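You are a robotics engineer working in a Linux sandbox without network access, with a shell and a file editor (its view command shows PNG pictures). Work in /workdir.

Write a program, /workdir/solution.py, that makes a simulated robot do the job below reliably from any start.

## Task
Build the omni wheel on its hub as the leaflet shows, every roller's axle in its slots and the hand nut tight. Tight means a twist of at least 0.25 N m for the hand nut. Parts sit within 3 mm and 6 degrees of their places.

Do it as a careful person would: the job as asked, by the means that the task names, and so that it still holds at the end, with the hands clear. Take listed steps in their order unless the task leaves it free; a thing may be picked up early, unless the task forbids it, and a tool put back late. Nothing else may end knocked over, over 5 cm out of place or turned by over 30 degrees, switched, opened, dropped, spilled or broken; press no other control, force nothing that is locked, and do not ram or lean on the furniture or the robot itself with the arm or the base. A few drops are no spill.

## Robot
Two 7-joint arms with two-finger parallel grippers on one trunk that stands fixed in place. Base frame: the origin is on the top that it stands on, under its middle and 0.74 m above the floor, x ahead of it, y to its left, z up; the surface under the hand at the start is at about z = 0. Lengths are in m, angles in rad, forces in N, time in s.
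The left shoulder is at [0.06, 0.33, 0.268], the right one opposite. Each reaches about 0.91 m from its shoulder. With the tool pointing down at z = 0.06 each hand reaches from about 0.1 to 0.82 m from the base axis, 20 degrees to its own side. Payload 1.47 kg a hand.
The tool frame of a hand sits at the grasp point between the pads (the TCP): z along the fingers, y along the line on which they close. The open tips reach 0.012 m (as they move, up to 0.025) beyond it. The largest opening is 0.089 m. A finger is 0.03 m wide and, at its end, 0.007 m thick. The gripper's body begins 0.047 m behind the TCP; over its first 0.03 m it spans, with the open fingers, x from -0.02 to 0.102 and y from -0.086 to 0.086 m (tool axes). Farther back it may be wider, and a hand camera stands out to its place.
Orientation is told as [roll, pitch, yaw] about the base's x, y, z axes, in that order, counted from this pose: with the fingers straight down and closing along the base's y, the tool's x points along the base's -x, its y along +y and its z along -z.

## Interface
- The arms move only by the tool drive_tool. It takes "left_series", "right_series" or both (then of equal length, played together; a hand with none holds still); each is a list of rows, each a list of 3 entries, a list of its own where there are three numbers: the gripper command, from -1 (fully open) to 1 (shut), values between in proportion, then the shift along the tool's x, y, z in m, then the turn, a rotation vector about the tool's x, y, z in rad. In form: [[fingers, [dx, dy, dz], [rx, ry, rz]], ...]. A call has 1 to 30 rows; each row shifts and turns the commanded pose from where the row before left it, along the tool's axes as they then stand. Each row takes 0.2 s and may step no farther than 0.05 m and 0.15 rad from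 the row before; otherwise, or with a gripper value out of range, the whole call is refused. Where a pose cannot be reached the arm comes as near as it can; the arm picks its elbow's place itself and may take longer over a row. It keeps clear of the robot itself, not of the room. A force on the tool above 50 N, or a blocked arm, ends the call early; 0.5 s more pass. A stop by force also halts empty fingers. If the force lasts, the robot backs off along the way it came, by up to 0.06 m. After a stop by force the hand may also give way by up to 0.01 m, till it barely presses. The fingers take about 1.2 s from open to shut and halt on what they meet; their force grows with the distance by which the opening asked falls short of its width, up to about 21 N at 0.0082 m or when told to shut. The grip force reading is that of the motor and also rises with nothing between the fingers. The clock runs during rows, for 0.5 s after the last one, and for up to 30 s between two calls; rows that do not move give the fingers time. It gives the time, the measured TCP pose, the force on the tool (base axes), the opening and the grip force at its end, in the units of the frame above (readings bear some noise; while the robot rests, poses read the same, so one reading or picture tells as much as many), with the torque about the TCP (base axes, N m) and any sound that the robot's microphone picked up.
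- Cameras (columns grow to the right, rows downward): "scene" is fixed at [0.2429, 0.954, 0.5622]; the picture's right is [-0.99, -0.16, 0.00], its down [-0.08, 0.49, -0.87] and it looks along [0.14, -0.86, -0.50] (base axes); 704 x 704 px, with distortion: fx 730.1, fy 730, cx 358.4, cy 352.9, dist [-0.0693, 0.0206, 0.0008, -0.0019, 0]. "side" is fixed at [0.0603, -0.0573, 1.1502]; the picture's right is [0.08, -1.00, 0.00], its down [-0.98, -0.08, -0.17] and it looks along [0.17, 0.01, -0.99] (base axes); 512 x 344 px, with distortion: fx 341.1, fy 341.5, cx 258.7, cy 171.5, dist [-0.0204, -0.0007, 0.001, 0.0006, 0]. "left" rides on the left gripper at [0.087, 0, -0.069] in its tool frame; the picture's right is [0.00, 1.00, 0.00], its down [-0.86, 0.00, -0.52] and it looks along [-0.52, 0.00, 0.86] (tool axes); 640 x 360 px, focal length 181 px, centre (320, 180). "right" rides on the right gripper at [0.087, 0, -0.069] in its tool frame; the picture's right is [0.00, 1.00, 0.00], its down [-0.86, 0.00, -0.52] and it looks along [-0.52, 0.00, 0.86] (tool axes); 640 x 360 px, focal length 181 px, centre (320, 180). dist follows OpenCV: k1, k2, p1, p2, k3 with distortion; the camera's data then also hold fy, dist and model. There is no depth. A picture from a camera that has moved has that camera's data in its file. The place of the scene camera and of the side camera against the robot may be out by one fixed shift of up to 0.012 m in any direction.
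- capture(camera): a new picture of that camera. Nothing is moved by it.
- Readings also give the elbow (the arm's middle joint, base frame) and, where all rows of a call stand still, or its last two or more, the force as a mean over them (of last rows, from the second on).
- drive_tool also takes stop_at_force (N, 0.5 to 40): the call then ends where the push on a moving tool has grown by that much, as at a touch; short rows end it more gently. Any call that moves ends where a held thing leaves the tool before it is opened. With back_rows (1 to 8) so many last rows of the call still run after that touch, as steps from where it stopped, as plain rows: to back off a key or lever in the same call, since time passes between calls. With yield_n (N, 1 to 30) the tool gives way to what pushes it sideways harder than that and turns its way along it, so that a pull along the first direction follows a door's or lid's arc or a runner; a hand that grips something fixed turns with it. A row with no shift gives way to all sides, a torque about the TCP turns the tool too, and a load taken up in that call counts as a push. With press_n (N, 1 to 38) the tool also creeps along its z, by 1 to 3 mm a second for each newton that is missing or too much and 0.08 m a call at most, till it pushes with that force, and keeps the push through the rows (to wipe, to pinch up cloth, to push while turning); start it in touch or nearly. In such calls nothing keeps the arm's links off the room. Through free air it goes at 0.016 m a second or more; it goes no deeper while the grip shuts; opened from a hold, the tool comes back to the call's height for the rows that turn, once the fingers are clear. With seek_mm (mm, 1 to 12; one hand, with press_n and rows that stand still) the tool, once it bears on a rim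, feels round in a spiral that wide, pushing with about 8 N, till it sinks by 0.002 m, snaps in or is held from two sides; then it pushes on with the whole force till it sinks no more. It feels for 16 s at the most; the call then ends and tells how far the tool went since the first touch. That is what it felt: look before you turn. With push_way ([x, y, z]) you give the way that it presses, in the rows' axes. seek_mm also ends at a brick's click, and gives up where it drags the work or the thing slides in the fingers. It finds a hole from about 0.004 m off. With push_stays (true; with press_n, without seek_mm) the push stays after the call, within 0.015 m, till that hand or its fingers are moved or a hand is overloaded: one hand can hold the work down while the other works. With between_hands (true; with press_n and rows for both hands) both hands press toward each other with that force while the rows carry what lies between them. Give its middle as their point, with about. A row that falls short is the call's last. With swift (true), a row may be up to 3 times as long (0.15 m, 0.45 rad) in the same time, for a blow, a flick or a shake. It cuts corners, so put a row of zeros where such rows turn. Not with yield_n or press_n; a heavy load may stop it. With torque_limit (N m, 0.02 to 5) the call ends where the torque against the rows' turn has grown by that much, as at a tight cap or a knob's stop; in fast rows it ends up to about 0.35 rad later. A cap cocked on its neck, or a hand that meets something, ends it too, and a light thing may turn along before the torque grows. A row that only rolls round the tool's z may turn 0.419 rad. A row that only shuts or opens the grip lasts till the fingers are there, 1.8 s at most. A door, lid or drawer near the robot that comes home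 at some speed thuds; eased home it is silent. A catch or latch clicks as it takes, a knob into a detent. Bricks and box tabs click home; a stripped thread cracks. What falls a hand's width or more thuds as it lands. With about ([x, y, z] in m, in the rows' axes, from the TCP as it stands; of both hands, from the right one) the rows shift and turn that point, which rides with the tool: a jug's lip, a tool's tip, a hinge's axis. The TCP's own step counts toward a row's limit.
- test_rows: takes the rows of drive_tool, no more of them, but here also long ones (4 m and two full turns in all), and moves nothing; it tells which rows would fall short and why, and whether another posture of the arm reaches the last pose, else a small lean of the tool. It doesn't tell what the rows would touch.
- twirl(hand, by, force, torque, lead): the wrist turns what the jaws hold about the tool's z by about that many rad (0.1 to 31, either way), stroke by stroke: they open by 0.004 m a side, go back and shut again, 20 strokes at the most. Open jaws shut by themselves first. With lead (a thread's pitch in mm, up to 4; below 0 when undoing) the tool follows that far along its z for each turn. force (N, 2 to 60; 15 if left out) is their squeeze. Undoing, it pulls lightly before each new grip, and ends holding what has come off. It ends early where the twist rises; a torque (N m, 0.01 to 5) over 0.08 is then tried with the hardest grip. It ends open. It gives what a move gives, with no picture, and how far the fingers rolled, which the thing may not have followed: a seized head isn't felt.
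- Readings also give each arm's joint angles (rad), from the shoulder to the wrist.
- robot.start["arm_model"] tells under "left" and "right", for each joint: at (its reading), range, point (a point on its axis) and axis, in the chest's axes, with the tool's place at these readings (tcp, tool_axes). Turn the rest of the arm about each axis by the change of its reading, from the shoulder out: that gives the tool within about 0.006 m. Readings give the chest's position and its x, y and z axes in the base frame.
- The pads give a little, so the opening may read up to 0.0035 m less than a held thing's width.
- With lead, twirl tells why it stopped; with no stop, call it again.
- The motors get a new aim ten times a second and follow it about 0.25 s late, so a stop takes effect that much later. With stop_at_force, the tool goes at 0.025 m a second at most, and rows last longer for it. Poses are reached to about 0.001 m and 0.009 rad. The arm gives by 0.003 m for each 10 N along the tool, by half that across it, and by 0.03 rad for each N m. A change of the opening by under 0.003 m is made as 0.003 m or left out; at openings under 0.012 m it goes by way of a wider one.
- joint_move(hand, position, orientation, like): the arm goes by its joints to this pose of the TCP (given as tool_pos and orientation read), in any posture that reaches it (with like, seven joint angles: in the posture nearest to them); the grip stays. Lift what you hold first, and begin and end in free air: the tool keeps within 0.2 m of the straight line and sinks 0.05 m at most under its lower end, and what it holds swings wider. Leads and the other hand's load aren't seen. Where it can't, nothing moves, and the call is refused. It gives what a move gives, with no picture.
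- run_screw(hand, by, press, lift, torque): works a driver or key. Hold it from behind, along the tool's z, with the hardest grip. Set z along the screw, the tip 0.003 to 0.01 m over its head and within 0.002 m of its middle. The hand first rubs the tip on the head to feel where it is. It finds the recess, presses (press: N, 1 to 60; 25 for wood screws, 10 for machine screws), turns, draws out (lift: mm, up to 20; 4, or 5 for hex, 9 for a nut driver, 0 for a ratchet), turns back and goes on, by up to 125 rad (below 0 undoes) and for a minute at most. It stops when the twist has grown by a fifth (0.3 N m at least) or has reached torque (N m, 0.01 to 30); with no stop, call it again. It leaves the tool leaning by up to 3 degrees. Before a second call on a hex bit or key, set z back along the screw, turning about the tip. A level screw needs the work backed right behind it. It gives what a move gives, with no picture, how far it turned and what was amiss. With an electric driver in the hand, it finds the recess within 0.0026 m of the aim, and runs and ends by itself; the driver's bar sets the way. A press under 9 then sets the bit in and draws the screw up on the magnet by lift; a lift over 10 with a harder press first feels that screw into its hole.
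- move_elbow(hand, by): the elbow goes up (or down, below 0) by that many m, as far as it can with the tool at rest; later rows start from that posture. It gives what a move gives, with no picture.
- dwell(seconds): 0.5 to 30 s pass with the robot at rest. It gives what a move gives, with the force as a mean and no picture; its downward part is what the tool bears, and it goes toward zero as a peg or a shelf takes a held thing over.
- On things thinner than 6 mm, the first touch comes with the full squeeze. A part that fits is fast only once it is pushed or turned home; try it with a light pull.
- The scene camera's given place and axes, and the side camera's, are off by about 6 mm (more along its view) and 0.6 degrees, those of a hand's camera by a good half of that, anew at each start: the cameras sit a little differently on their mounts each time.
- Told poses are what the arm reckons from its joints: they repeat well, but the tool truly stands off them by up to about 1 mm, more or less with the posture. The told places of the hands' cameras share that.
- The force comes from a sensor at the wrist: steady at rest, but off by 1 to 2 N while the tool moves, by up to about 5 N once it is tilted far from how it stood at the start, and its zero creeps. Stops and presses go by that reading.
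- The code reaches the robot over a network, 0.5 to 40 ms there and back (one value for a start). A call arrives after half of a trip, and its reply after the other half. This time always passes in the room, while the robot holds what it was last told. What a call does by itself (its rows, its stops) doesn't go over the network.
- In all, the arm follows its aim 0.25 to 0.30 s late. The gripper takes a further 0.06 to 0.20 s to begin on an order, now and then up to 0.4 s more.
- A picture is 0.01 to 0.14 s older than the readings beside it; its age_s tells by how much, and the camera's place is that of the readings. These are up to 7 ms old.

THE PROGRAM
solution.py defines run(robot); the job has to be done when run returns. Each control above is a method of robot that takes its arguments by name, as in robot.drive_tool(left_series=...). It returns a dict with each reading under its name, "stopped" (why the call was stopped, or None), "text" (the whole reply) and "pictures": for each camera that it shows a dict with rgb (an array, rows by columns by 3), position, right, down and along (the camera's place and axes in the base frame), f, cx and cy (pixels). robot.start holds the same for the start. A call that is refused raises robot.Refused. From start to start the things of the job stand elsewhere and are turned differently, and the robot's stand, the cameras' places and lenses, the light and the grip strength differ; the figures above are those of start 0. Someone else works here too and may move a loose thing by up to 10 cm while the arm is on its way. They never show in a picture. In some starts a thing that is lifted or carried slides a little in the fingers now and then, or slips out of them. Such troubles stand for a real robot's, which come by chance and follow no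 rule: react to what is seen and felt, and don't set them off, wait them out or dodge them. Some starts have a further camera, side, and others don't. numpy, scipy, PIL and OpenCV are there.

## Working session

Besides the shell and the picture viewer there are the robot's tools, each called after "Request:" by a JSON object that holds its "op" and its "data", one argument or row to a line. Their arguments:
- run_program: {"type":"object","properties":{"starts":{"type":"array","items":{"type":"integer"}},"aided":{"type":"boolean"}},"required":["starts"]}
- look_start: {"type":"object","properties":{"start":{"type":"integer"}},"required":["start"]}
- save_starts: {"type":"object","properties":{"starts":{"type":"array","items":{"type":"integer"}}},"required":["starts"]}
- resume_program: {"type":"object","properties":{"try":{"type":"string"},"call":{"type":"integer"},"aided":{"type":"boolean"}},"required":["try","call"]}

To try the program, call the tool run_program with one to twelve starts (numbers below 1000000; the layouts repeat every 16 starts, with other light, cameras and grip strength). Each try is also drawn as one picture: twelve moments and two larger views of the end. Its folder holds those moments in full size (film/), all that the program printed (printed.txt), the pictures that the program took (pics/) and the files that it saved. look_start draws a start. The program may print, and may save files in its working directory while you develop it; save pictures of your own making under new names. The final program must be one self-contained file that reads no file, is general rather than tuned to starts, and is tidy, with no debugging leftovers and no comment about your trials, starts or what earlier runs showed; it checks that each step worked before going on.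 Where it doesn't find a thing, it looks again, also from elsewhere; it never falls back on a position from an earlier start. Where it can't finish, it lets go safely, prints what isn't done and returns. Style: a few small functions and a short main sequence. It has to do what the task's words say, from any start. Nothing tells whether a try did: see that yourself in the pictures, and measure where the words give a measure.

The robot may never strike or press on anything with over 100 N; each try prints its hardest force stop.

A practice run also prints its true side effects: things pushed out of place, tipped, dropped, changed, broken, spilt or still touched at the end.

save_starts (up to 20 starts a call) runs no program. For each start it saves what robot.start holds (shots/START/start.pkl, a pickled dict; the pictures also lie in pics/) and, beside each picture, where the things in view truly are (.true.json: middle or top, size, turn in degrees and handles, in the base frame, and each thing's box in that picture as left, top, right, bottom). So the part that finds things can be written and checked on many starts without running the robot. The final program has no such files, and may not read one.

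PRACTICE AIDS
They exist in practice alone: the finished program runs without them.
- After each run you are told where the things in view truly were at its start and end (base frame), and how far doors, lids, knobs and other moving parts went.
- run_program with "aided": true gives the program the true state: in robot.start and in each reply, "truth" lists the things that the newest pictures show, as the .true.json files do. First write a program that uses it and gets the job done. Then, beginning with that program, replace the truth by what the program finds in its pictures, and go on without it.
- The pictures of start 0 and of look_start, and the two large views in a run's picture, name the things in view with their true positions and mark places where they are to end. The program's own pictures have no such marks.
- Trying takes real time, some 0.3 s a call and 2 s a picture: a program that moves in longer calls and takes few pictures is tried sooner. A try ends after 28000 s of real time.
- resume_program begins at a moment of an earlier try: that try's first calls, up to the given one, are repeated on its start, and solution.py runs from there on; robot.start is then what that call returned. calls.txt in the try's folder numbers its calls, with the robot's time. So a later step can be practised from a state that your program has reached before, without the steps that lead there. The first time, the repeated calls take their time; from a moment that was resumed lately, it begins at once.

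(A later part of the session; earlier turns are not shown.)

Request:
{"op": "resume_program", "data": {
  "try": "019_start5",
  "call": 440
}}

```text
start 5: the program ran to its end; ended at 675 s after 31 calls; force stops 0; side effects: none; picture: runs/022_start5/film.png
truly, at the start (base frame, m): lower spider middle [0.213, 0.176, 0.005], turned 145.0 degrees; double spider middle [0.445, 0.164, 0.013], turned -175.0 degrees; top spider middle [0.433, 0.332, 0.008], turned 144.0 degrees; wheel roller middle [0.396, 0.051, 0.014], turned 173.0 degrees; wheel roller middle [0.461, -0.177, 0.015], turned -90.0 degrees; wheel roller middle [0.28, -0.377, 0.014], turned -166.0 degrees; wheel roller middle [0.177, -0.268, 0.014], turned -172.0 degrees; wheel roller middle [0.466, 0.048, 0.014], turned -139.0 degrees; wheel roller middle [0.464, -0.365, 0.014], turned -60.0 degrees; wheel roller middle [0.198, -0.06, 0.014], turned -136.0 degrees; wheel roller middle [0.363, -0.183, 0.018], turned 174.0 degrees; thick washer middle [0.502, -0.258, 0.005], turned 121.0 degrees; hand nut middle [0.505, -0.065, 0.009], turned -23.0 degrees; wheel hub middle [0.295, 0.05, 0.062], turned -90.0 degrees; wheel leaflet middle [0.678, 0.065, 0.133], turned -91.0 degrees; tennis ball middle [0.255, 0.336, 0.037], turned 93.0 degrees
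truly, at the end (base frame, m): lower spider middle [0.295, 0.05, 0.04], turned 1.0 degrees; double spider middle [0.295, 0.05, 0.058], turned -179.0 degrees; top spider middle [0.295, 0.05, 0.078], turned 91.0 degrees; wheel roller middle [0.343, 0.052, 0.042], turned -179.0 degrees; wheel roller middle [0.262, 0.083, 0.068], turned -44.0 degrees; wheel roller middle [0.328, 0.085, 0.068], turned -134.0 degrees; wheel roller middle [0.294, 0.097, 0.042], turned -88.0 degrees; wheel roller middle [0.296, 0.004, 0.042], turned -89.0 degrees; wheel roller middle [0.249, 0.049, 0.042], turned 1.0 degrees; wheel roller middle [0.263, 0.016, 0.068], turned 46.0 degrees; thick washer middle [0.296, 0.05, 0.09], turned -155.0 degrees; hand nut middle [0.295, 0.05, 0.104], turned -57.0 degrees; tennis ball middle [0.255, 0.336, 0.037], turned 93.0 degrees; small green dish middle [0.255, 0.336, 0.01], turned -87.0 degrees
```

```bash
cd /workdir && dev/lg 022_start5
```

```text
PLAN hand nut right 2.4 (505.0 -64.4 0.0 y36) [0. 0. -0.03 0. 0. -1.05] 0.035 0.049 seat (297.4 49.8 95.2 y60) [0.52 0.54 0.03 5.15 0. -0. 0. ] [0.45 
again (505.2 -64.3 -0.0 y37) [0.26 -0.02 -0. -0. 0. 21.13] 1.0
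again (505.1 -64.7 -0.0 y37) [-0.39 -0.25 -0. -0. 0. 0.8 ] 0.9243
grasp 0.0349 0.0341 (505.4 -63.9 28.8 y-83) [0.34 0.8 0.32]
in hand [0.05 -0. 3.78] [-0.29 2.99 1.07] 0.71 0.0341
lowered 6.7247 [-0.43 -0.33 -6.72 -2. -2. 0.96]
twirl 12 None 12.008 (295.2 49.8 131.1 y-28) 0.0511 566.5
check (295.5 49.2 99.1 y93) 0.8071
twirl 12 None 12.008 (295.4 49.9 127.8 y5) 0.0511 619.6
check (296.6 50.2 97.2 y124) 0.753
twirl 12 the twist at the wrist rose to the torque asked for 8.063 (295.1 50.0 128.3 y63) 0.0511 669.2
check (295.8 51.6 95.1 y-177) 0.6705
```

```bash
cd /workdir; ls; wc -l dev/*.py; cat dev/build.sh
```

```text
__pycache__
dev
dev_bak3
pics
runs
shots
solution.py
start0
v
    25 dev/an.py
    36 dev/base.py
    30 dev/dbg.py
    22 dev/e1.py
    47 dev/e2.py
    44 dev/e3.py
    20 dev/e4.py
    22 dev/e5.py
    21 dev/e6.py
    28 dev/e7.py
    27 dev/fing.py
   115 dev/fit.py
    74 dev/head.py
   405 dev/job.py
   271 dev/job_old.py
    88 dev/meas.py
   154 dev/motion.py
    64 dev/off.py
    67 dev/plan.py
    17 dev/resume.py
    23 dev/roll.py
   146 dev/shapes.py
     6 dev/sheet.py
    32 dev/spid.py
   189 dev/vision.py
    23 dev/x1.py
  1996 total
#!/bin/bash
# usage: build.sh [final]
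cd /workdir/dev
if [ "$1" = final ]; then cat head.py shapes.py vision.py motion.py plan.py job.py | grep -v '#dbg' > ../solution.py
else cat head.py shapes.py vision.py motion.py plan.py job.py dbg.py $1 > ../solution.py; fi
python -m py_compile ../solution.py && wc -l ../solution.py
```

```bash
cd /workdir; cat dev/job.py
```

```text
# ---------------------------------------------------------------- the job

ORDER = [LOWER] + 4 * [ROLLER] + [DOUBLE] + 4 * [ROLLER] + [TOP, WASHER, NUT]
STACK = {LOWER: 0.0362, DOUBLE: 0.0452, TOP: 0.0712, WASHER: 0.0862, NUT: 0.0952}    # heights of their undersides
DECKS = {LOWER: (0.0, 0.009), DOUBLE: (pi / 4, 0.026)}                               # windows' turn, top face
STUD_TOP = 0.103
TIGHT = 0.5             # N m, twice the least twist that counts as tight


class Bench:
    """The two arms and what is known of the things on the table."""

    def __init__(self, robot):
        self.robot = robot
        self.arms = [Arm(robot, 'left'), Arm(robot, 'right')]
        self.active = self.arms[0]
        self.load, self.held = None, None       # the part in the active hand, and its pose in the tool's frame
        self.fixed, self.loose, self.built = [], [], []

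    def things(self, but=None):
        return [thing for thing in self.fixed + self.loose + self.built if thing is not but]

    def use(self, arm):
        """Sends the other arm home."""
        for other in self.arms:
            if other is not arm and apart(other.aim, other.home) > 0.001:
                self.active = other
                self.travel(other.home)
        self.active = arm or self.active

    def travel(self, goal):
        """Takes the hand over the things to the goal: along a level path with a load, else by the joints."""
        arm = self.active
        sheet = np.vstack([thing.points() for thing in self.fixed if thing.kind is LEAFLET] or [np.zeros((0, 3))])
        for height in (CRUISE, 0.2, 0.25, 0.3):
            path = arm.route(goal, height)
            if min(clearance(T, 0.1, sheet) for T in path if T[2, 3] > height - 0.001) > 0.02:
                break
        if self.load or apart(arm.aim, goal) + 0.1 * askew(arm.aim, goal) < 0.1:
            return arm.follow(path)
        arm.move(raised(arm.aim, height + 0.03))
        arm.swing(raised(goal, height + 0.03))
        arm.move(goal)

    # ------------------------------------------------------------ finding the things

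    def overview(self, arm, places):
        self.use(arm)
        arm.jaws(0.0888)
        views = []
        for x, y, yaw in places:
            self.travel(flat(x, y * arm.sign, 0.24, yaw * arm.sign) @ DOWN)
            views.append(arm.look())
        return views

    def calibrate(self):
        """Finds the hub, and from pictures round it where each camera truly sits and where each arm meets the hub."""
        views, hubs = [], []
        for place in ((0.3, 0.1, pi), (0.3, -0.1, 2.4), (0.4, 0.3, pi)):
            views += self.overview(self.arms[0], [place])
            hubs = [T for score, T in candidates(HUB, views) if score > 0.6]
            if hubs:
                break
        else:
            raise Unfinished('the hub was not found')
        for arm in self.arms:
            self.use(arm)
            views = []
            for wrist, height in ((4.0, 0.15), (5.4, 0.19), (2.4, 0.19), (0.9, 0.15)):
                q = arm.polar(shift(z=height) @ hubs[0] @ DOWN)
                self.travel(arm.unpolar(np.r_[max(q[0], 0.23), q[1:3], wrist, q[4:]]) @ shift(-0.02))
                views.append(arm.look())
            arm.hub, share = fit(HUB, hubs[0], views, (0.01, 0.01, 0, 0, 0, 0.1), spans=(8, 6, 4, 3, 2, 1.5, 1.5),
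                                 calibrating=True)
            note('calib', arm.side, mm(arm.hub), untwist(arm.mount) * 1000, share)  #dbg
            if share < 0.5:
                raise Unfinished('the hub was not seen well enough')
            hubs = [arm.hub]
        self.fixed = [Thing(HUB, hubs[0])]

    def survey(self, turned=0.0):
        """Looks over the whole table and lists what lies on it."""
        places = [(0.2, 0.1, 2.6), (0.45, 0.1, pi), (0.45, 0.45, pi), (0.22, 0.52, 3.6)]
        arms = sorted(self.arms, key=lambda arm: arm is not self.active)
        views = [view for arm in arms for view in self.overview(arm, np.add(places, (0, 0, turned)))]
        for kind in (LEAFLET, RACK, BALL):
            if all(thing.kind is not kind for thing in self.fixed):
                self.fixed += find(kind, views, self.fixed)
        self.loose = self.astray()
        for kind in (LOWER, DOUBLE, TOP, ROLLER, NUT, WASHER):
            count = ORDER.count(kind) - sum(thing.kind is kind for thing in self.built + self.loose)
            if count:
                self.loose += find(kind, views, self.masks(kind), count)

    def astray(self):
        """Loose parts that lie on the wheel."""
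        return [thing for thing in self.loose if thing.T[2, 3] > 0.035 and apart(thing.T, self.fixed[0].T) < 0.06]

    def masks(self, kind, but=None):
        """The things that could be mistaken for this kind."""
        alike = (HUB, LEAFLET, DOUBLE, RACK) if kind is WASHER else (HUB, LEAFLET, kind)
        return [thing for thing in self.fixed + self.loose if thing.kind in alike and thing is not but] + self.built

    def spot_again(self, thing, views):
        """Adds a close view and brings a loose thing's pose up to date; tells whether it still lies as planned."""
        planned, view = thing.T, self.active.look()
        for points in [carry(self.active.hub, PLATE)] + [other.points() for other in self.loose + self.built]:
            view.hide(points, sparing=planned[:3, 3])
        views.append(view)
        thing.T = refine(thing.kind, planned, views)[0]
        share = support(thing.kind, thing.T, view)
        note('again', mm(thing.T), untwist(inv(planned) @ thing.T) * 1000, share)  #dbg
        show(view, [(thing.kind, thing.T)], 'again' if share >= 0.4 else 'lost')  #dbg
        if share < 0.4:
            found = find(thing.kind, [view], self.masks(thing.kind, thing), centre=planned[:2, 3], half=(0.15, 0.15))
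            if not found:
                raise Mishap('it is not where it was')
            thing.T = found[0].T
        return share >= 0.4 and apart(thing.T, planned) < 0.008 and askew(thing.T, planned) < 0.2

    def in_hand(self, grip):
        """Checks that the part is still held as it was taken, and allows for a slide. Gives the view."""
        arm, taken, view = self.active, self.active.T @ self.held, self.active.look()
        T, share = fit(self.load.kind, taken, [view], (0.0005, 0, 0.004, 0.02, 0.03, 0.02), arm.T, (9, 6, 4, 2, 1.5))
        note('in hand', (inv(arm.T) @ T - self.held)[:3, 3] * 1000, untwist(inv(arm.T) @ T @ inv(self.held))[3:] * 1000, round(share, 2), arm.width)  #dbg
        show(view, [(self.load.kind, T)], 'held')  #dbg
        if abs(arm.width - grip.width) > 0.004 or share < 0.25 or askew(T, taken) > 0.12:
            raise Mishap('it has shifted in the fingers')
        if norm((T - taken)[:3, 3]) > 0.0025:
            self.held = pose(carry(inv(arm.T), T[:3, 3]), self.held[:3, :3])
        return view

    def sight_spider(self, view):
        """Where the last spider sits in its play on the post."""
        spider, post = self.spider(), carry(self.active.hub, POST)
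        view.hide(np.vstack([post, np.c_[post[:, :2], np.full(len(post), spider.points()[:, 2].max())]]))
        view.hide(carry(self.active.T @ self.held, ROLLER.solid))
        T, share = fit(spider.kind, spider.T, [view], (0.001, 0.001, 0, 0, 0, 0.05))
        note('spider', untwist(inv(spider.T) @ T) * 1000, share)  #dbg
        show(view, [(spider.kind, T)], 'spider')  #dbg
        return T if share > 0.3 else spider.T

    # ------------------------------------------------------------ planning a move

    def spider(self):
        return [thing for thing in self.built if thing.kind in DECKS][-1]

    def seats(self, kind, arm):
        """Poses, with their costs, in which a part of this kind goes on next."""
        if kind is not ROLLER:
            return [(0.0, arm.hub @ shift(z=STACK[kind]) @ stance) for stance in stances(kind)]
        spider = self.spider()
        phase, deck = DECKS[spider.kind]
        windows = [spider.T @ spin(z=phase + k * pi / 2) @ shift(0.0471, 0, deck - 0.003) for k in range(4)]
        return [(cost, window @ spin(z=way)) for window in windows for cost, way in ((0.0, pi / 2), (1.5, -pi / 2))
                if all(norm((window - thing.T)[:3, 3]) > 0.01 for thing in self.built)]

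    def spots(self, thing):
        """Poses, with their costs, in which a part can be laid aside for either arm."""
        points = np.vstack([other.points()[::3, :2] for other in self.things(thing)])
        size = norm(thing.kind.solid[:, :2], axis=1).max()
        places = []
        for xy in np.mgrid[0.16:0.52:0.02, -0.3:0.3:0.02].reshape(2, -1).T:
            room = norm(points - xy, axis=1).min() - size
            if room > 0.015:
                reach = max(abs(norm(xy - arm.base) - 0.42) for arm in self.arms)
                places.append((30 * max(0, 0.04 - room) + 10 * max(0.1, reach) + norm(xy - thing.T[:2, 3]), *xy))
        return [(cost, flat(x, y, thing.kind.rest, yaw))
                for cost, x, y in sorted(places)[:6] for yaw in np.arange(6) * pi / 3]

    def target(self, thing, hand, width, targets):
        """The easiest of the targets that the active hand reaches, and at which it has room."""
        arm = self.active
        rated = [(cost + strain(arm, T @ hand), T) for cost, T in targets]
        for cost, T in sorted(rated, key=lambda pair: pair[0]):
            tool = shift(z=0.01) @ T @ hand
            if (cost < 7 and clearance(tool, width + 0.007, near(self.things(thing), T, 0.16)) > 0.001
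                    and arm.reaches(tool, width)):
                return T

    def choose(self, things, needed):
        """The easiest way to take one of these things to its seat, if it is needed, or else to a free spot."""
        kind, options = things[0].kind, []
        ways, turns = list(grips(kind)), stances(kind)
        for arm, grip in product(self.arms, ways):
            seats = self.seats(kind, arm) if grip.square and needed else []
            onward = min((cost + strain(arm, T @ grip.hand) for cost, T in seats), default=99)
            for thing, stance in product(things, turns):
                cost = grip.cost + strain(arm, thing.T @ stance @ grip.hand) + 0.5 * (arm is not self.active)
                cost += 20 * min(apart(thing.T, arm.hub), 0.12)
                options += [(cost + onward, arm, thing, stance, grip, seats), (cost + 5, arm, thing, stance, grip, [])]
        around = {thing: near(self.things(thing), thing.T, 0.16) for thing in things}
        for cost, arm, thing, stance, grip, seats in sorted(options, key=lambda option: option[0]):
            tool = thing.T @ stance @ grip.hand
            if cost < 20 and all(clearance(tool, gap, around[thing]) > 0.002 for gap in (grip.opening, grip.width)):
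                self.use(arm)
                if arm.reaches(tool, grip.opening):
                    target = self.target(thing, grip.hand, grip.width, seats or self.spots(thing))
                    if target is not None:
                        thing.T = thing.T @ stance
                        note('PLAN', kind.name, arm.side, round(cost, 1), mm(thing.T), untwist(inv(DOWN) @ grip.hand).round(2), round(grip.width, 3), round(grip.opening, 3), 'seat' if seats else 'spot', mm(target), arm.polar(tool).round(2), arm.polar(target @ grip.hand).round(2), arm.reply['time'])  #dbg
                        return thing, grip, target, bool(seats)
        raise Mishap('there is no way to take it')

    # ------------------------------------------------------------ handling

    def approach(self, thing, grip):
        """Brings the open hand over the thing, looking twice; tells whether it still lies as planned."""
        arm, views = self.active, []
        arm.jaws(grip.opening)
        overhead = raised(thing.T @ grip.hand, CRUISE + 0.03)
        lookout = overhead @ shift(-0.06)
        roomy = strain(arm, lookout) < 1 and clearance(lookout, 0.1, near(self.fixed, lookout, 0.2)) > 0.02
        self.travel(lookout if roomy and arm.reaches(lookout, grip.opening) else overhead)
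        if not self.spot_again(thing, views):
            return False
        self.travel(thing.T @ grip.hand @ shift(z=-0.04))
        return self.spot_again(thing, views)

    def take(self, thing, grip):
        arm, tool = self.active, thing.T @ grip.hand
        arm.settle(tool @ shift(z=-0.03))
        if arm.feel(tool, 5) > 0.002:
            raise Mishap('the fingers met something')
        self.load, self.held = thing, inv(arm.T) @ thing.T
        self.held[1, 3] = inv(grip.hand)[1, 3]
        arm.jaws(0.0)
        note('grasp', grip.width, arm.width, mm(arm.T), (arm.T - tool)[:3, 3] * 1000)  #dbg
        if arm.width < 0.02 or grip.square and abs(arm.width - grip.width) > 0.004:
            self.let_go(grip.opening)
            self.loose.remove(thing)
            raise Mishap('the fingers missed it')
        arm.move(shift(z=0.03) @ arm.aim, 0.015)

    def let_go(self, opening=0.0):
        arm = self.active
        arm.jaws(max(opening, arm.width + 0.007))
        self.load, self.held = None, None
        arm.move(arm.aim @ shift(z=-0.03), 0.015)

    def lay_aside(self, spot):
        tool = spot @ inv(self.held)
        self.travel(shift(z=0.03) @ tool)
        self.active.feel(shift(z=-0.004) @ tool)
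        self.load.T = spot
        self.let_go()

    def seat_roller(self, grip, seat):
        """Lowers the roller by its axle's ends till the fingers almost touch the spider, and lets it into the slots."""
        arm, spider = self.active, self.spider()
        deck = spider.points()[:, 2].max()
        lookout = pose([*arm.hub[:2, 3], deck + 0.135], (seat @ inv(self.held))[:3, :3])
        for _ in range(3):
            self.travel(lookout)
            view = self.in_hand(grip)
            place = self.sight_spider(view) @ inv(spider.T) @ seat
            tool = place @ inv(self.held)
            tool[2, 3] = deck + tip_reach(grip.width) + 0.0012
            arm.move(shift(z=0.08) @ tool)
            arm.settle(shift(z=0.018) @ tool)
            left = arm.feel(tool, 3)
            note('lowered', left * 1000, untwist(inv(tool) @ arm.T) * 1000)  #dbg
            if left < 0.002:
                break
        else:
            raise Mishap('it does not enter its window')
        arm.jaws(grip.width + 0.007)
        self.gauge(tool, deck)
        self.load.T = place
        self.let_go()
        show(arm.look(), [(ROLLER, place)], 'check')  #dbg

    def gauge(self, tool, deck):
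        """Shuts the fingers just above the spider: only with the axle down in its slots do they reach the barrel."""
        arm = self.active
        for opening, expected in ((0.052, 0.052), (0.036, 0.043)):
            arm.move(pose([*tool[:2, 3], deck + tip_reach(expected) + 0.0012], tool[:3, :3]))
            arm.jaws(opening)
            note('check', arm.width, (arm.T[2, 3] - deck - tip_reach(arm.width)) * 1000, arm.reply[arm.side + '_force'], arm.reply['time'])  #dbg
            if abs(arm.width - expected) > 0.003:
                raise Mishap('its axle is not in the slots')

    def level_spider(self):
        """Presses the last spider home, with a finger on either side of the post."""
        arm, spider = self.active, self.spider()
        tools = [T @ shift(z=DECKS[spider.kind][1] + tip_reach(0.03)) @ DOWN
                 for T in (arm.hub @ shift(z=STACK[spider.kind]) @ stance for stance in stances(HUB))]
        tool = min(tools, key=lambda T: strain(arm, T))
        arm.jaws(0.03)
        self.travel(shift(z=0.07) @ tool)
        arm.feel(shift(z=-0.002) @ tool)
        arm.move(shift(z=0.07) @ tool)

    def lower_on_post(self, grip, seat):
        """Brings a part with a bore down over the stud till it touches; tells how far above its seat that is."""
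        arm, above = self.active, shift(z=STUD_TOP + 0.006 - seat[2, 3]) @ seat
        if apart(arm.aim @ self.held, seat) > 0.01:
            self.travel(above @ inv(self.held))
        else:
            arm.move(above @ inv(self.held), 0.01)
        self.in_hand(grip)
        arm.settle(above @ inv(self.held))
        left = arm.feel(shift(z=-0.003) @ seat @ inv(self.held)) - 0.003
        note('lowered', left * 1000, untwist(inv(seat @ inv(self.held)) @ arm.T) * 1000)  #dbg
        return left

    def slide_on(self, grip, seat):
        """Puts a spider or the washer on the stack."""
        arm = self.active
        for _ in range(3):
            if self.lower_on_post(grip, seat) > 0.0015:
                arm.seek()
                note('sought', untwist(inv(seat @ inv(self.held)) @ arm.T) * 1000)  #dbg
            if abs((arm.T @ self.held - seat)[2, 3]) < 0.004:
                self.load.T = seat
                return self.let_go()
        raise Mishap('it does not go down the post')

    def screw_on(self, grip, seat):
        """Runs the nut down the stud, following its height by eye, till it is tight."""
        arm = self.active
        self.lower_on_post(grip, seat)
        for _ in range(7):
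            stopped = arm.twirl(12, TIGHT)
            view = arm.look()
            T, share = fit(NUT, arm.T @ self.held, [view], (0.0005, 0.0005, 0.005, 0, 0, 0.2), spans=(9, 6, 4, 2, 1.5))
            note('check', mm(T), share)  #dbg
            show(view, [(NUT, T)], 'nut')  #dbg
            if 'nothing' in stopped:
                raise Mishap('it fell off the stud')
            if 'torque asked' in stopped:
                if T[2, 3] - seat[2, 3] > 0.003:
                    break
                return self.let_go()
            arm.move(flat(*seat[:2, 3], max(T[2, 3], seat[2, 3]), heading(arm.T @ self.held)) @ inv(self.held))
        arm.twirl(-31, 2 * TIGHT)
        if arm.width > grip.width + 0.004:
            self.let_go()
            raise Unfinished('the hand nut neither gets tight nor comes off')
        arm.jaws(0.0)
        raise Mishap('it does not run down the stud')

    def unload(self):
        """Sets down whatever is still held."""
        arm = self.active
        if self.load:
            arm.jaws(0.0)
            spot = self.target(self.load, inv(self.held), arm.width, self.spots(self.load)) if arm.width > 0.02 else None
            self.let_go() if spot is None else self.lay_aside(spot)

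    def advance(self, kind):
        """Makes one move toward fitting a part of this kind; tells whether the part is on."""
        things = self.astray() or [thing for thing in self.loose if thing.kind is kind]
        if not things:
            raise Mishap('it was not found')
        thing, grip, target, final = self.choose(things, things[0].kind is kind)
        source, goal = thing.T @ grip.hand, shift(z=0.01) @ target @ grip.hand
        try:
            if not self.approach(thing, grip):
                return False
            self.take(thing, grip)
            if not final:
                self.lay_aside(target)
                return False
            {ROLLER: self.seat_roller, NUT: self.screw_on}.get(kind, self.slide_on)(grip, target)
        except Mishap as mishap:
            self.active.shun(goal if self.load and 'out of reach' in str(mishap) else source)
            raise
        self.loose.remove(thing)
        self.built.append(thing)
        return True

    def install(self, kind):
        troubled = False
        for attempt in range(10):
            try:
                if troubled:
                    self.unload()
                    self.survey(0.7 * (attempt % 3 - 1))
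                troubled = False
                if self.advance(kind):
                    return
            except Mishap as mishap:
                print(f'{kind.name}: {mishap}')
                troubled = True
        raise Unfinished(f'the {kind.name} could not be fitted')


def run(robot):
    bench = Bench(robot)
    try:
        bench.use(None)
        bench.calibrate()
        bench.survey()
        for kind in ORDER:
            bench.install(kind)
        print('The wheel is built.')
    except (Unfinished, Mishap) as reason:
        print(f'Not finished: {reason}. Left to fit:', ', '.join(kind.name for kind in ORDER[len(bench.built):]))
    try:
        bench.unload()
        bench.use(None)
    except Mishap as mishap:
        print(f'The hands could not be drawn back: {mishap}')
```

```bash
cd /workdir; cat dev/head.py dev/shapes.py dev/motion.py dev/plan.py
```

```text
"""Builds the omni wheel: spider, four rollers, double spider, four rollers, top spider, washer, hand nut."""
from dataclasses import dataclass
from itertools import product

import cv2
import numpy as np
from numpy import pi
from numpy.linalg import inv, norm
from scipy.spatial.transform import Rotation

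UP = np.array([0.0, 0.0, 1.0])
DOWN = np.diag([-1.0, 1.0, -1.0, 1.0])
CRUISE = 0.16


class Mishap(Exception):
    """A step did not work; it can be tried again."""


class Unfinished(Exception):
    """The job cannot be carried on."""


# ---------------------------------------------------------------- poses

def pose(position, rotation=np.eye(3)):
    T = np.eye(4)
    T[:3, :3], T[:3, 3] = rotation, position
    return T


def turn(vector):
    return Rotation.from_rotvec(vector).as_matrix()


def shift(x=0.0, y=0.0, z=0.0):
    return pose([x, y, z])


def spin(x=0.0, y=0.0, z=0.0):
    return pose([0, 0, 0], turn([x, y, z]))


def flat(x, y, z=0.0, yaw=0.0):
    return shift(x, y, z) @ spin(z=yaw)


def twist(v):
    return pose(v[:3], turn(v[3:]))


def untwist(T):
    return np.r_[T[:3, 3], Rotation.from_matrix(T[:3, :3]).as_rotvec()]


def carry(T, points):
    return np.asarray(points) @ T[:3, :3].T + T[:3, 3]


def heading(T):
    return np.arctan2(T[1, 0], T[0, 0])


def wrap(angle, period=2 * pi):
    return (angle + period / 2) % period - period / 2


def apart(A, B):
    return norm(A[:2, 3] - B[:2, 3])


def askew(A, B):
    return norm(untwist(inv(A) @ B)[3:])


# ---------------------------------------------------------------- what the things look like

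def arc(radius, start=0.0, end=2 * pi, n=73):
    a = np.linspace(start, end, n)
    return np.c_[radius * np.cos(a), radius * np.sin(a)]


def box(x, y):
    return np.array([(x, -y), (x, y), (-x, y), (-x, -y), (x, -y)])


def cross_plate(phase):
    """A spider's plate: a disc with four windows."""
    corner = np.arcsin(0.02265 / 0.0606)
    quarter = np.vstack([(0.029, -0.02265), (0.029, 0.02265), arc(0.0606, corner, pi / 2 - corner, 16)])
    ring = np.vstack([quarter @ turn([0, 0, phase + k * pi / 2])[:2, :2].T for k in range(4)])
    return np.vstack([ring, ring[:1]])


def resample(chain, n, axes=3):
    """Evenly spaced points of a chain, and its direction at each, reckoned by its first columns."""
    along = np.r_[0, np.cumsum(norm(np.diff(chain[:, :axes], axis=0), axis=1))]
    at = lambda s: np.array([np.interp(s, along, column) for column in chain.T]).T
    s = (np.arange(n) + 0.5) * along[-1] / n
    ahead = (at(s + along[-1] * 1e-4) - at(s - along[-1] * 1e-4))[:, :axes]
    return at(s), ahead / norm(ahead, axis=1)[:, None]


def edge(chain, n, wall=0.0):
    """Samples (place, direction, height of the wall below) of the edge of a face that lies left of the chain."""
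    return np.c_[*resample(np.array(chain), n), np.full(n, wall)]


def rim(chain, z, wall, n):
    return edge(np.c_[chain, np.full(len(chain), z)], n, wall)


def spider_rim(phase, z, wall):
    E = rim(cross_plate(phase), z, wall, 200)
    return E[abs(norm(E[:, :2], axis=1) - 0.0523) > 0.0035]


def slab(chain, z, step=0.004):
    """Points all over a level face."""
    size = abs(chain).max()
    grid = np.mgrid[-size:size:step, -size:size:step].reshape(2, -1).T
    inside = [cv2.pointPolygonTest(chain.astype(np.float32), tuple(p), False) > 0 for p in grid]
    xy = np.vstack([grid[inside], resample(chain, int(8 * size / step) + 8)[0]])
    return np.c_[xy, np.full(len(xy), z)]


def girth(s):
    return np.sqrt(0.0616 ** 2 - s ** 2) - 0.0471


def lathe(stations, radii, n):
    return np.vstack([np.c_[np.full(n, s), arc(r, n=n)] for s, r in zip(stations, radii)])


@dataclass(eq=False)
class Kind:
    name: str
    colour: tuple          # bounds of log brightness, red over green and green over blue, against the table
    tint: tuple            # the mix of red, green and blue in which it stands out; None for bare metal
    footprint: np.ndarray
    level: float           # the footprint's height
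    period: float          # the turn after which it looks the same
    rim: np.ndarray
    solid: np.ndarray
    rest: float = 0.0      # the height of its frame when it lies on the table


def grey(darkest, lightest):
    return (darkest, -0.30, -0.42), (lightest, -0.05, -0.10)


BORE = box(0.0104, 0.0104)[::-1]
STATIONS = np.linspace(-0.0214, 0.0214, 11)
BARREL = lathe(STATIONS, girth(STATIONS) + 0.0003, 61)
LOBES = arc(1.0) * (0.0179 + 0.0014 * np.cos(np.linspace(0, 12 * pi, 73)))[:, None]
FORKS = [slab(box(0.002, 0.007), 0.026) + (x, y, 0) for x in (-0.068, -0.0165, 0.0165, 0.068)
         for y in (-0.0855, -0.0285, 0.0285, 0.0855)]
FINGER = np.vstack([edge([(0.015, 0.052, -0.0058), (0.015, 0.052, 0.0082)], 8),
                    edge([(0.0141, 0.0508, 0.0112), (0.0141, 0.048, 0.0112)], 4),
                    edge([(0.011, 0.0451, 0.0112), (-0.012, 0.0451, 0.0112)], 10),
                    edge([(-0.0156, 0.0451, 0.0092), (-0.0156, 0.0451, -0.0088)], 8)])
PLATE = slab(box(0.055, 0.055), 0.008)
POST = np.vstack([slab(box(0.01, 0.01), 0.084), slab(arc(0.005), 0.103)])
SHEET = np.array([(0.193 * k, y, 0.265 * k) for k in np.linspace(0, 1, 34) for y in np.linspace(-0.215, 0.215, 44)])

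HUB = Kind('hub', grey(-2, -0.18), (-1, 0, 0), box(0.055, 0.055), 0.008, pi / 2,
           np.vstack([rim(box(0.055, 0.055), 0.0078, 0.0078, 140), rim(arc(0.025)[::-1], 0.0362, 0.0, 50)]),
           np.vstack([PLATE, slab(arc(0.03), 0.036), POST]))
LOWER = Kind('lower spider', ((-2, -2, -2), (2, -0.3, -0.45)), (-1, 0, 1), cross_plate(0), 0.007, pi / 2,
             np.vstack([spider_rim(0, 0.009, 0.009), rim(BORE, 0.009, 0.009, 24)]), slab(cross_plate(0), 0.009))
DOUBLE = Kind('double spider', grey(0.1, 2), (0, 0, 0.6), cross_plate(pi / 4), 0.026, pi / 2,
              np.vstack([spider_rim(pi / 4, 0.026, 0.009), rim(BORE, 0.026, 0.026, 24)]),
              np.vstack([slab(cross_plate(pi / 4), 0.026), slab(cross_plate(0), 0.004)]))
TOP = Kind('top spider', ((-2, 0.22, 0.08), (2, 2, 1.2)), (1, 0, -0.7), cross_plate(pi / 4), 0.004, pi / 2,
           np.vstack([spider_rim(pi / 4, 0.004, 0.004), rim(BORE, 0.015, 0.015, 24)]),
           np.vstack([slab(cross_plate(pi / 4), 0.004), slab(arc(0.0213), 0.015)]))
ROLLER = Kind('roller', grey(-3, -0.5), (-1, 0, 0),
              np.vstack([np.c_[STATIONS, -girth(STATIONS)], np.c_[-STATIONS, girth(STATIONS)]]), 0.016, pi, None,
              np.vstack([lathe(STATIONS, girth(STATIONS), 17), lathe([-0.029, 0.029], [0.0025] * 2, 5)]), 0.0145)
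WASHER = Kind('washer', ((-0.7, -0.3, -0.5), (2, -0.04, 0.15)), None, arc(0.018), 0.007, 0.0,
              np.vstack([rim(arc(0.0176), 0.009, 0.009, 48), rim(arc(0.0056)[::-1], 0.009, 0.0, 12)]),
              slab(arc(0.018), 0.009))
NUT = Kind('hand nut', ((-2, 0.25, -0.5), (2, 2, 0.12)), (1.5, -1.5, 0), arc(0.0182), 0.012, pi / 3,
           np.vstack([rim(LOBES, 0.0173, 0.0113, 60), rim(arc(0.0046)[::-1], 0.0173, 0.0, 12)]), slab(LOBES, 0.018))
RACK = Kind('rack', grey(-0.5, 0.4), (-1, 0, 1), box(0.0785, 0.116), 0.004, pi,
            rim(box(0.0785, 0.116), 0.004, 0.004, 160), np.vstack([slab(box(0.0785, 0.116), 0.004, 0.006), *FORKS]))
BALL = Kind('ball', ((-2, -1, 0.9), (2, 0.1, 5)), None, arc(0.033), 0.037, 0.0, None,
            np.vstack([slab(arc(0.036), 0.07), slab(arc(0.072), 0.02)]))
LEAFLET = Kind('leaflet', grey(0.0, 2), None, box(0.006, 0.21) + (0.006, 0), 0.005, 2 * pi, None, SHEET)
FINGERS = Kind('open fingers', None, (-0.35,) * 3, None, 0.0, 0.0,
               np.vstack([FINGER, FINGER * (1, -1, 1, -1, 1, -1, 1)]), None)
WOOD = (-0.9, -0.09, -0.15), (0.6, 0.12, 0.2)


@dataclass(eq=False)
class Thing:
    kind: Kind
    T: np.ndarray

    def points(self):
        return carry(self.T, self.kind.solid)


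def tip_reach(width):
    """How far the finger tips stand beyond the TCP at this opening."""
    return np.interp(width, [0, 0.015, 0.029, 0.04, 0.057, 0.07, 0.0888],
                     [0.0244, 0.025, 0.0248, 0.0242, 0.0218, 0.0187, 0.0122])


def hand_boxes(width):
    """One half of the hand as boxes (x, x, y, y, z, z) in the tool frame."""
    y, z = width / 2, tip_reach(width)
    return np.array([(-0.015, 0.015, y, y + 0.0072, z - 0.02, z),
                     (-0.015, 0.015, y, y + 0.0125, z - 0.04, z - 0.012),
                     (-0.015, 0.015, y - 0.002, y + 0.019, z - 0.06, z - 0.035),
                     (-0.015, 0.015, y - 0.002, y + 0.031, z - 0.075, z - 0.053),
                     (-0.015, 0.015, 0.0, y + 0.044, -0.08, z - 0.066),
                     (-0.022, 0.022, 0.0, 0.055, -0.1, -0.046),
                     (0.0, 0.104, 0.0, 0.022, -0.1, -0.047)])


# ---------------------------------------------------------------- moving

def lean_and_yaw(T):
    """Splits a tool pose into its lean from the vertical (a rotation vector) and its yaw."""
    axis = np.cross(UP, -T[:3, 2])
    lean = axis * np.arccos(np.clip(-T[2, 2], -1, 1)) / max(norm(axis), 1e-9)
    R = turn(-lean) @ T[:3, :3]
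    return lean, np.arctan2(-R[1, 0], -R[0, 0])


def raised(T, height):
    """The pose drawn back along the tool until it is at least this high."""
    return T @ shift(z=min(0.0, (height - T[2, 3]) / T[2, 2]))


def line(start, goal, step=0.04):
    d = goal[:3, 3] - start[:3, 3]
    r = Rotation.from_matrix(goal[:3, :3] @ start[:3, :3].T).as_rotvec()
    n = int(max(norm(d) / step, norm(r) / 0.14)) + 1
    return [pose(start[:3, 3] + d * k / n, turn(r * k / n) @ start[:3, :3]) for k in range(1, n + 1)]


class Arm:
    def __init__(self, robot, side):
        self.robot, self.side = robot, side
        self.sign = 1 if side == 'left' else -1
        self.base = np.array([0.06, 0.33 * self.sign])
        self.home = flat(0.28, 0.58 * self.sign, 0.28, 2.6 * self.sign) @ DOWN
        self.mount, self.grip, self.verdicts = np.eye(4), -1.0, {}
        self.read(robot.start)
        self.aim = self.T

    def read(self, reply):
        get = lambda name: reply[f'{self.side}_{name}']
        self.T = pose(get('tool_pos'), Rotation.from_euler('xyz', get('orientation')).as_matrix()) @ DOWN
        self.width, self.joints = get('grip_width'), get('joint angles')
        self.reply = reply  #dbg
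        return reply

    def look(self):
        return View(self.robot.capture(camera=self.side)['pictures'][self.side], self)

    def polar(self, T, wrist=pi):
        """Distance and bearing from the arm's base, height, wrist angle and lean."""
        d = T[:2, 3] - self.base
        lean, yaw = lean_and_yaw(T)
        bearing = np.arctan2(d[1], d[0])
        return np.r_[norm(d), bearing, T[2, 3], wrist + wrap(self.sign * (yaw - bearing) - wrist), lean]

    def unpolar(self, q):
        xy = self.base + q[0] * np.array([np.cos(q[1]), np.sin(q[1])])
        return pose([*xy, q[2]], turn(q[4:]) @ turn([0, 0, q[1] + self.sign * q[3]])) @ DOWN

    def route(self, goal, height=CRUISE):
        """Up to the given height, round the arm's base within the wrist's range, and down to the goal."""
        first, last = raised(self.aim, height), raised(goal, height)
        a, b = self.polar(first, self.joints[6] + pi), self.polar(last)
        d = b - a
        length = np.hypot(norm(d[[0, 2]]), max(a[0], b[0]) * d[1])
        n = int(max(length / 0.04, (abs(d[1] + self.sign * d[3]) + norm(d[4:])) / 0.14)) + 1
        return line(self.aim, first) + [self.unpolar(a + d * k / n) for k in range(1, n + 1)] + line(last, goal)

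    def series(self, path, grip):
        steps = [untwist(inv(A) @ B).tolist() for A, B in zip([self.aim] + path, path)]
        return {self.side + '_series': [[grip, step[:3], step[3:]] for step in steps]}

    def reaches(self, goal, opening):
        key = landmark(goal)
        if key not in self.verdicts:
            path = self.route(goal)
            text = self.robot.test_rows(**self.series(path[::-1][::len(path) // 8 + 1][::-1], command(opening)))['text']
            self.verdicts[key] = 'fall short' not in text or 'another posture' in text and 'would meet' not in text
            note('test', self.side, mm(goal), self.polar(goal).round(2), text[:200])  #dbg
        return self.verdicts[key]

    def shun(self, goal):
        self.verdicts[landmark(goal)] = False

    def arrive(self, reply, goal):
        """Takes note of a move's end; tells why it fell short of the goal, if it did."""
        self.read(reply)
        trouble = reply['stopped'] or next((key for key in reply if 'out of reach' in key), None)
        self.aim = self.T if trouble else goal
        if trouble: note('stopped', trouble[:110], mm(self.T), reply[self.side + '_force'], self.width)  #dbg
        return trouble

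    def drive(self, path, **options):
        for i in range(0, len(path), 30):
            rows = path[i:i + 30]
            trouble = self.arrive(self.robot.drive_tool(**self.series(rows, self.grip), **options), rows[-1])
            if trouble:
                return trouble

    def swing(self, goal):
        """Goes to the goal by the joints, into a posture with the elbow up."""
        q = self.polar(goal)
        angles = Rotation.from_matrix((goal @ DOWN)[:3, :3]).as_euler('xyz')
        try:
            trouble = self.arrive(self.robot.joint_move(
                hand=self.side, position=goal[:3, 3].tolist(), orientation=angles.tolist(),
                like=[-self.sign * q[1], -0.2, 0.0, 2.0, 0.0, 1.3, q[3] - pi]), goal)
        except self.robot.Refused:
            note('swing refused', mm(goal), q)  #dbg
            trouble = self.drive(self.route(goal, goal[2, 3]))
        if trouble:
            raise Mishap(trouble)

    def follow(self, path):
        stopped = self.drive(path)
        if stopped:
            raise Mishap(stopped)

    def move(self, goal, step=0.04):
        self.follow(line(self.aim, goal, step))

    def feel(self, goal, force=4):
        """Goes straight to the goal, or to a touch; tells how far above the goal it ends."""
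        trouble = self.drive(line(self.aim, goal, 0.003), stop_at_force=force)
        if trouble and 'force' not in trouble:
            raise Mishap(trouble)
        return self.T[2, 3] - goal[2, 3]

    def seek(self):
        """Feels round for the way down and presses the held part home."""
        self.drive([self.aim] * 2, press_n=5, seek_mm=3, push_way=(-UP @ self.aim[:3, :3]).tolist())
        self.aim = self.T

    def settle(self, goal):
        """Approaches the goal afresh till the arm's play leaves the tool right over it."""
        for _ in range(5):
            self.follow(line(self.aim, shift(0.002, 0.002, 0.003) @ goal) + [goal])
            if apart(self.T, goal) < 0.0005:
                break

    def twirl(self, by, torque):
        """Turns a nut stroke by stroke along its thread; tells why it stopped, if it did."""
        reply = self.read(self.robot.twirl(hand=self.side, by=by, torque=torque, lead=float(np.sign(by)) * 1.5))
        self.aim, self.grip = self.T, command(self.width)
        note('twirl', by, reply['stopped'], reply['fingers rolled'], mm(self.T), self.width, reply['time'])  #dbg
        return reply['stopped'] or ''

    def jaws(self, opening):
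        self.grip = command(opening)
        self.drive([self.aim])


def landmark(T):
    return tuple(np.round(np.r_[T[:3, 3] / 0.01, T[:3, 0] / 0.1, T[:3, 2] / 0.1]))


def command(opening):
    return float(np.clip(1 - 2 * opening / 0.0888, -1, 1))


# ---------------------------------------------------------------- choosing grips

@dataclass(eq=False)
class Grip:
    cost: float
    hand: np.ndarray       # the tool's pose in the part's frame
    width: float
    opening: float
    square: bool           # whether it is exact enough to fit the part


def tip_frames(kind):
    """Places for the finger tips on a part, each with its cost and whether it is a square grip."""
    for pitch, along in product((0, 0.15, -0.15, 0.3, -0.3, 0.45, -0.45), (0, 0.007, -0.007)):
        cost, leaning = 3 * abs(pitch) + 60 * abs(along), DOWN @ spin(y=pitch)
        if kind is ROLLER:
            for yaw, extra in ((pi / 2, 0), (0, 0), (pi / 6, 0.5), (-pi / 6, 0.5), (pi / 3, 1), (-pi / 3, 1)):
                yield cost + extra, spin(z=yaw) @ leaning @ shift(along, 0, 0.006), yaw == pi / 2 and pitch == 0
        else:
            floor, yaw = {DOUBLE: (0.014, pi / 4), TOP: (0.0055, 0), NUT: (0.004, pi / 3)}.get(kind, (0.0015, 0))
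            lowest = floor + 0.015 * abs(np.sin(pitch)) - along * np.sin(pitch)
            yield cost, flat(0, 0, lowest, yaw) @ leaning @ shift(along), kind is not NUT or pitch == along == 0


def grips(kind):
    for cost, tips, square in tip_frames(kind):
        x, y, z = carry(inv(tips), kind.solid).T
        between = y[(abs(x) < 0.0175) & (z < -0.001)]
        if len(between) and 0.025 < np.ptp(between) < 0.065:
            width = np.ptp(between)
            hand = tips @ shift(0, (max(between) + min(between)) / 2, -tip_reach(width))
            yield Grip(cost, hand, width, width + 0.014, square)
            yield Grip(cost + 0.7, hand, width, width + 0.007, square)


def stances(kind):
    """Turns of a part's frame that leave it the same."""
    if kind is ROLLER:
        return [spin(z=yaw) @ spin(x=roll) for yaw in (0, pi) for roll in (0, 0.15, -0.15, 0.3, -0.3, 0.45, -0.45)]
    return [spin(z=yaw) for yaw in np.arange(0, 6.2, kind.period or pi / 6)]


def clearance(tool, opening, points):
    """The least gap between the hand, on its way along its own axis, and the points or the table."""
    b = hand_boxes(opening)
    x, y, z = carry(inv(tool), points).T[:, :, None]
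    gaps = np.max([b[:, 0] - x, x - b[:, 1], b[:, 2] - abs(y), abs(y) - b[:, 3], z - b[:, 5]], axis=0)
    height = tool[2, 3] + np.min(b[:, :2] * tool[2, 0], axis=1) - b[:, 3] * abs(tool[2, 1]) + b[:, 5] * tool[2, 2]
    return min(gaps.min(initial=1.0), height.min() + 0.001)


def strain(arm, tool):
    """A guess at how awkward a pose is for the arm."""
    offset = tool[:2, 3] - arm.base
    wrist = arm.sign * (np.arctan2(-tool[1, 0], -tool[0, 0]) - np.arctan2(offset[1], offset[0])) % (2 * pi)
    reach = norm(offset - 0.3 * tool[:2, 2])
    room = min(norm(tool[:2, 3] + x * tool[:2, 0] - arm.base * (1, -1)) for x in (0, 0.06))
    return (25 * max(0, 0.25 - reach, reach - 0.68) + 40 * max(0, 0.2 - room)
            + 30 * max(0, abs(wrist - pi) - 2.65) + 10 * max(0, 0.2 - norm(offset)) * abs(wrist - pi)
            + 1.5 * norm(tool[:2, 2]))


def near(things, T, radius):
    points = np.vstack([thing.points() for thing in things])
    return points[norm(points[:, :2] - T[:2, 3], axis=1) < radius]
```

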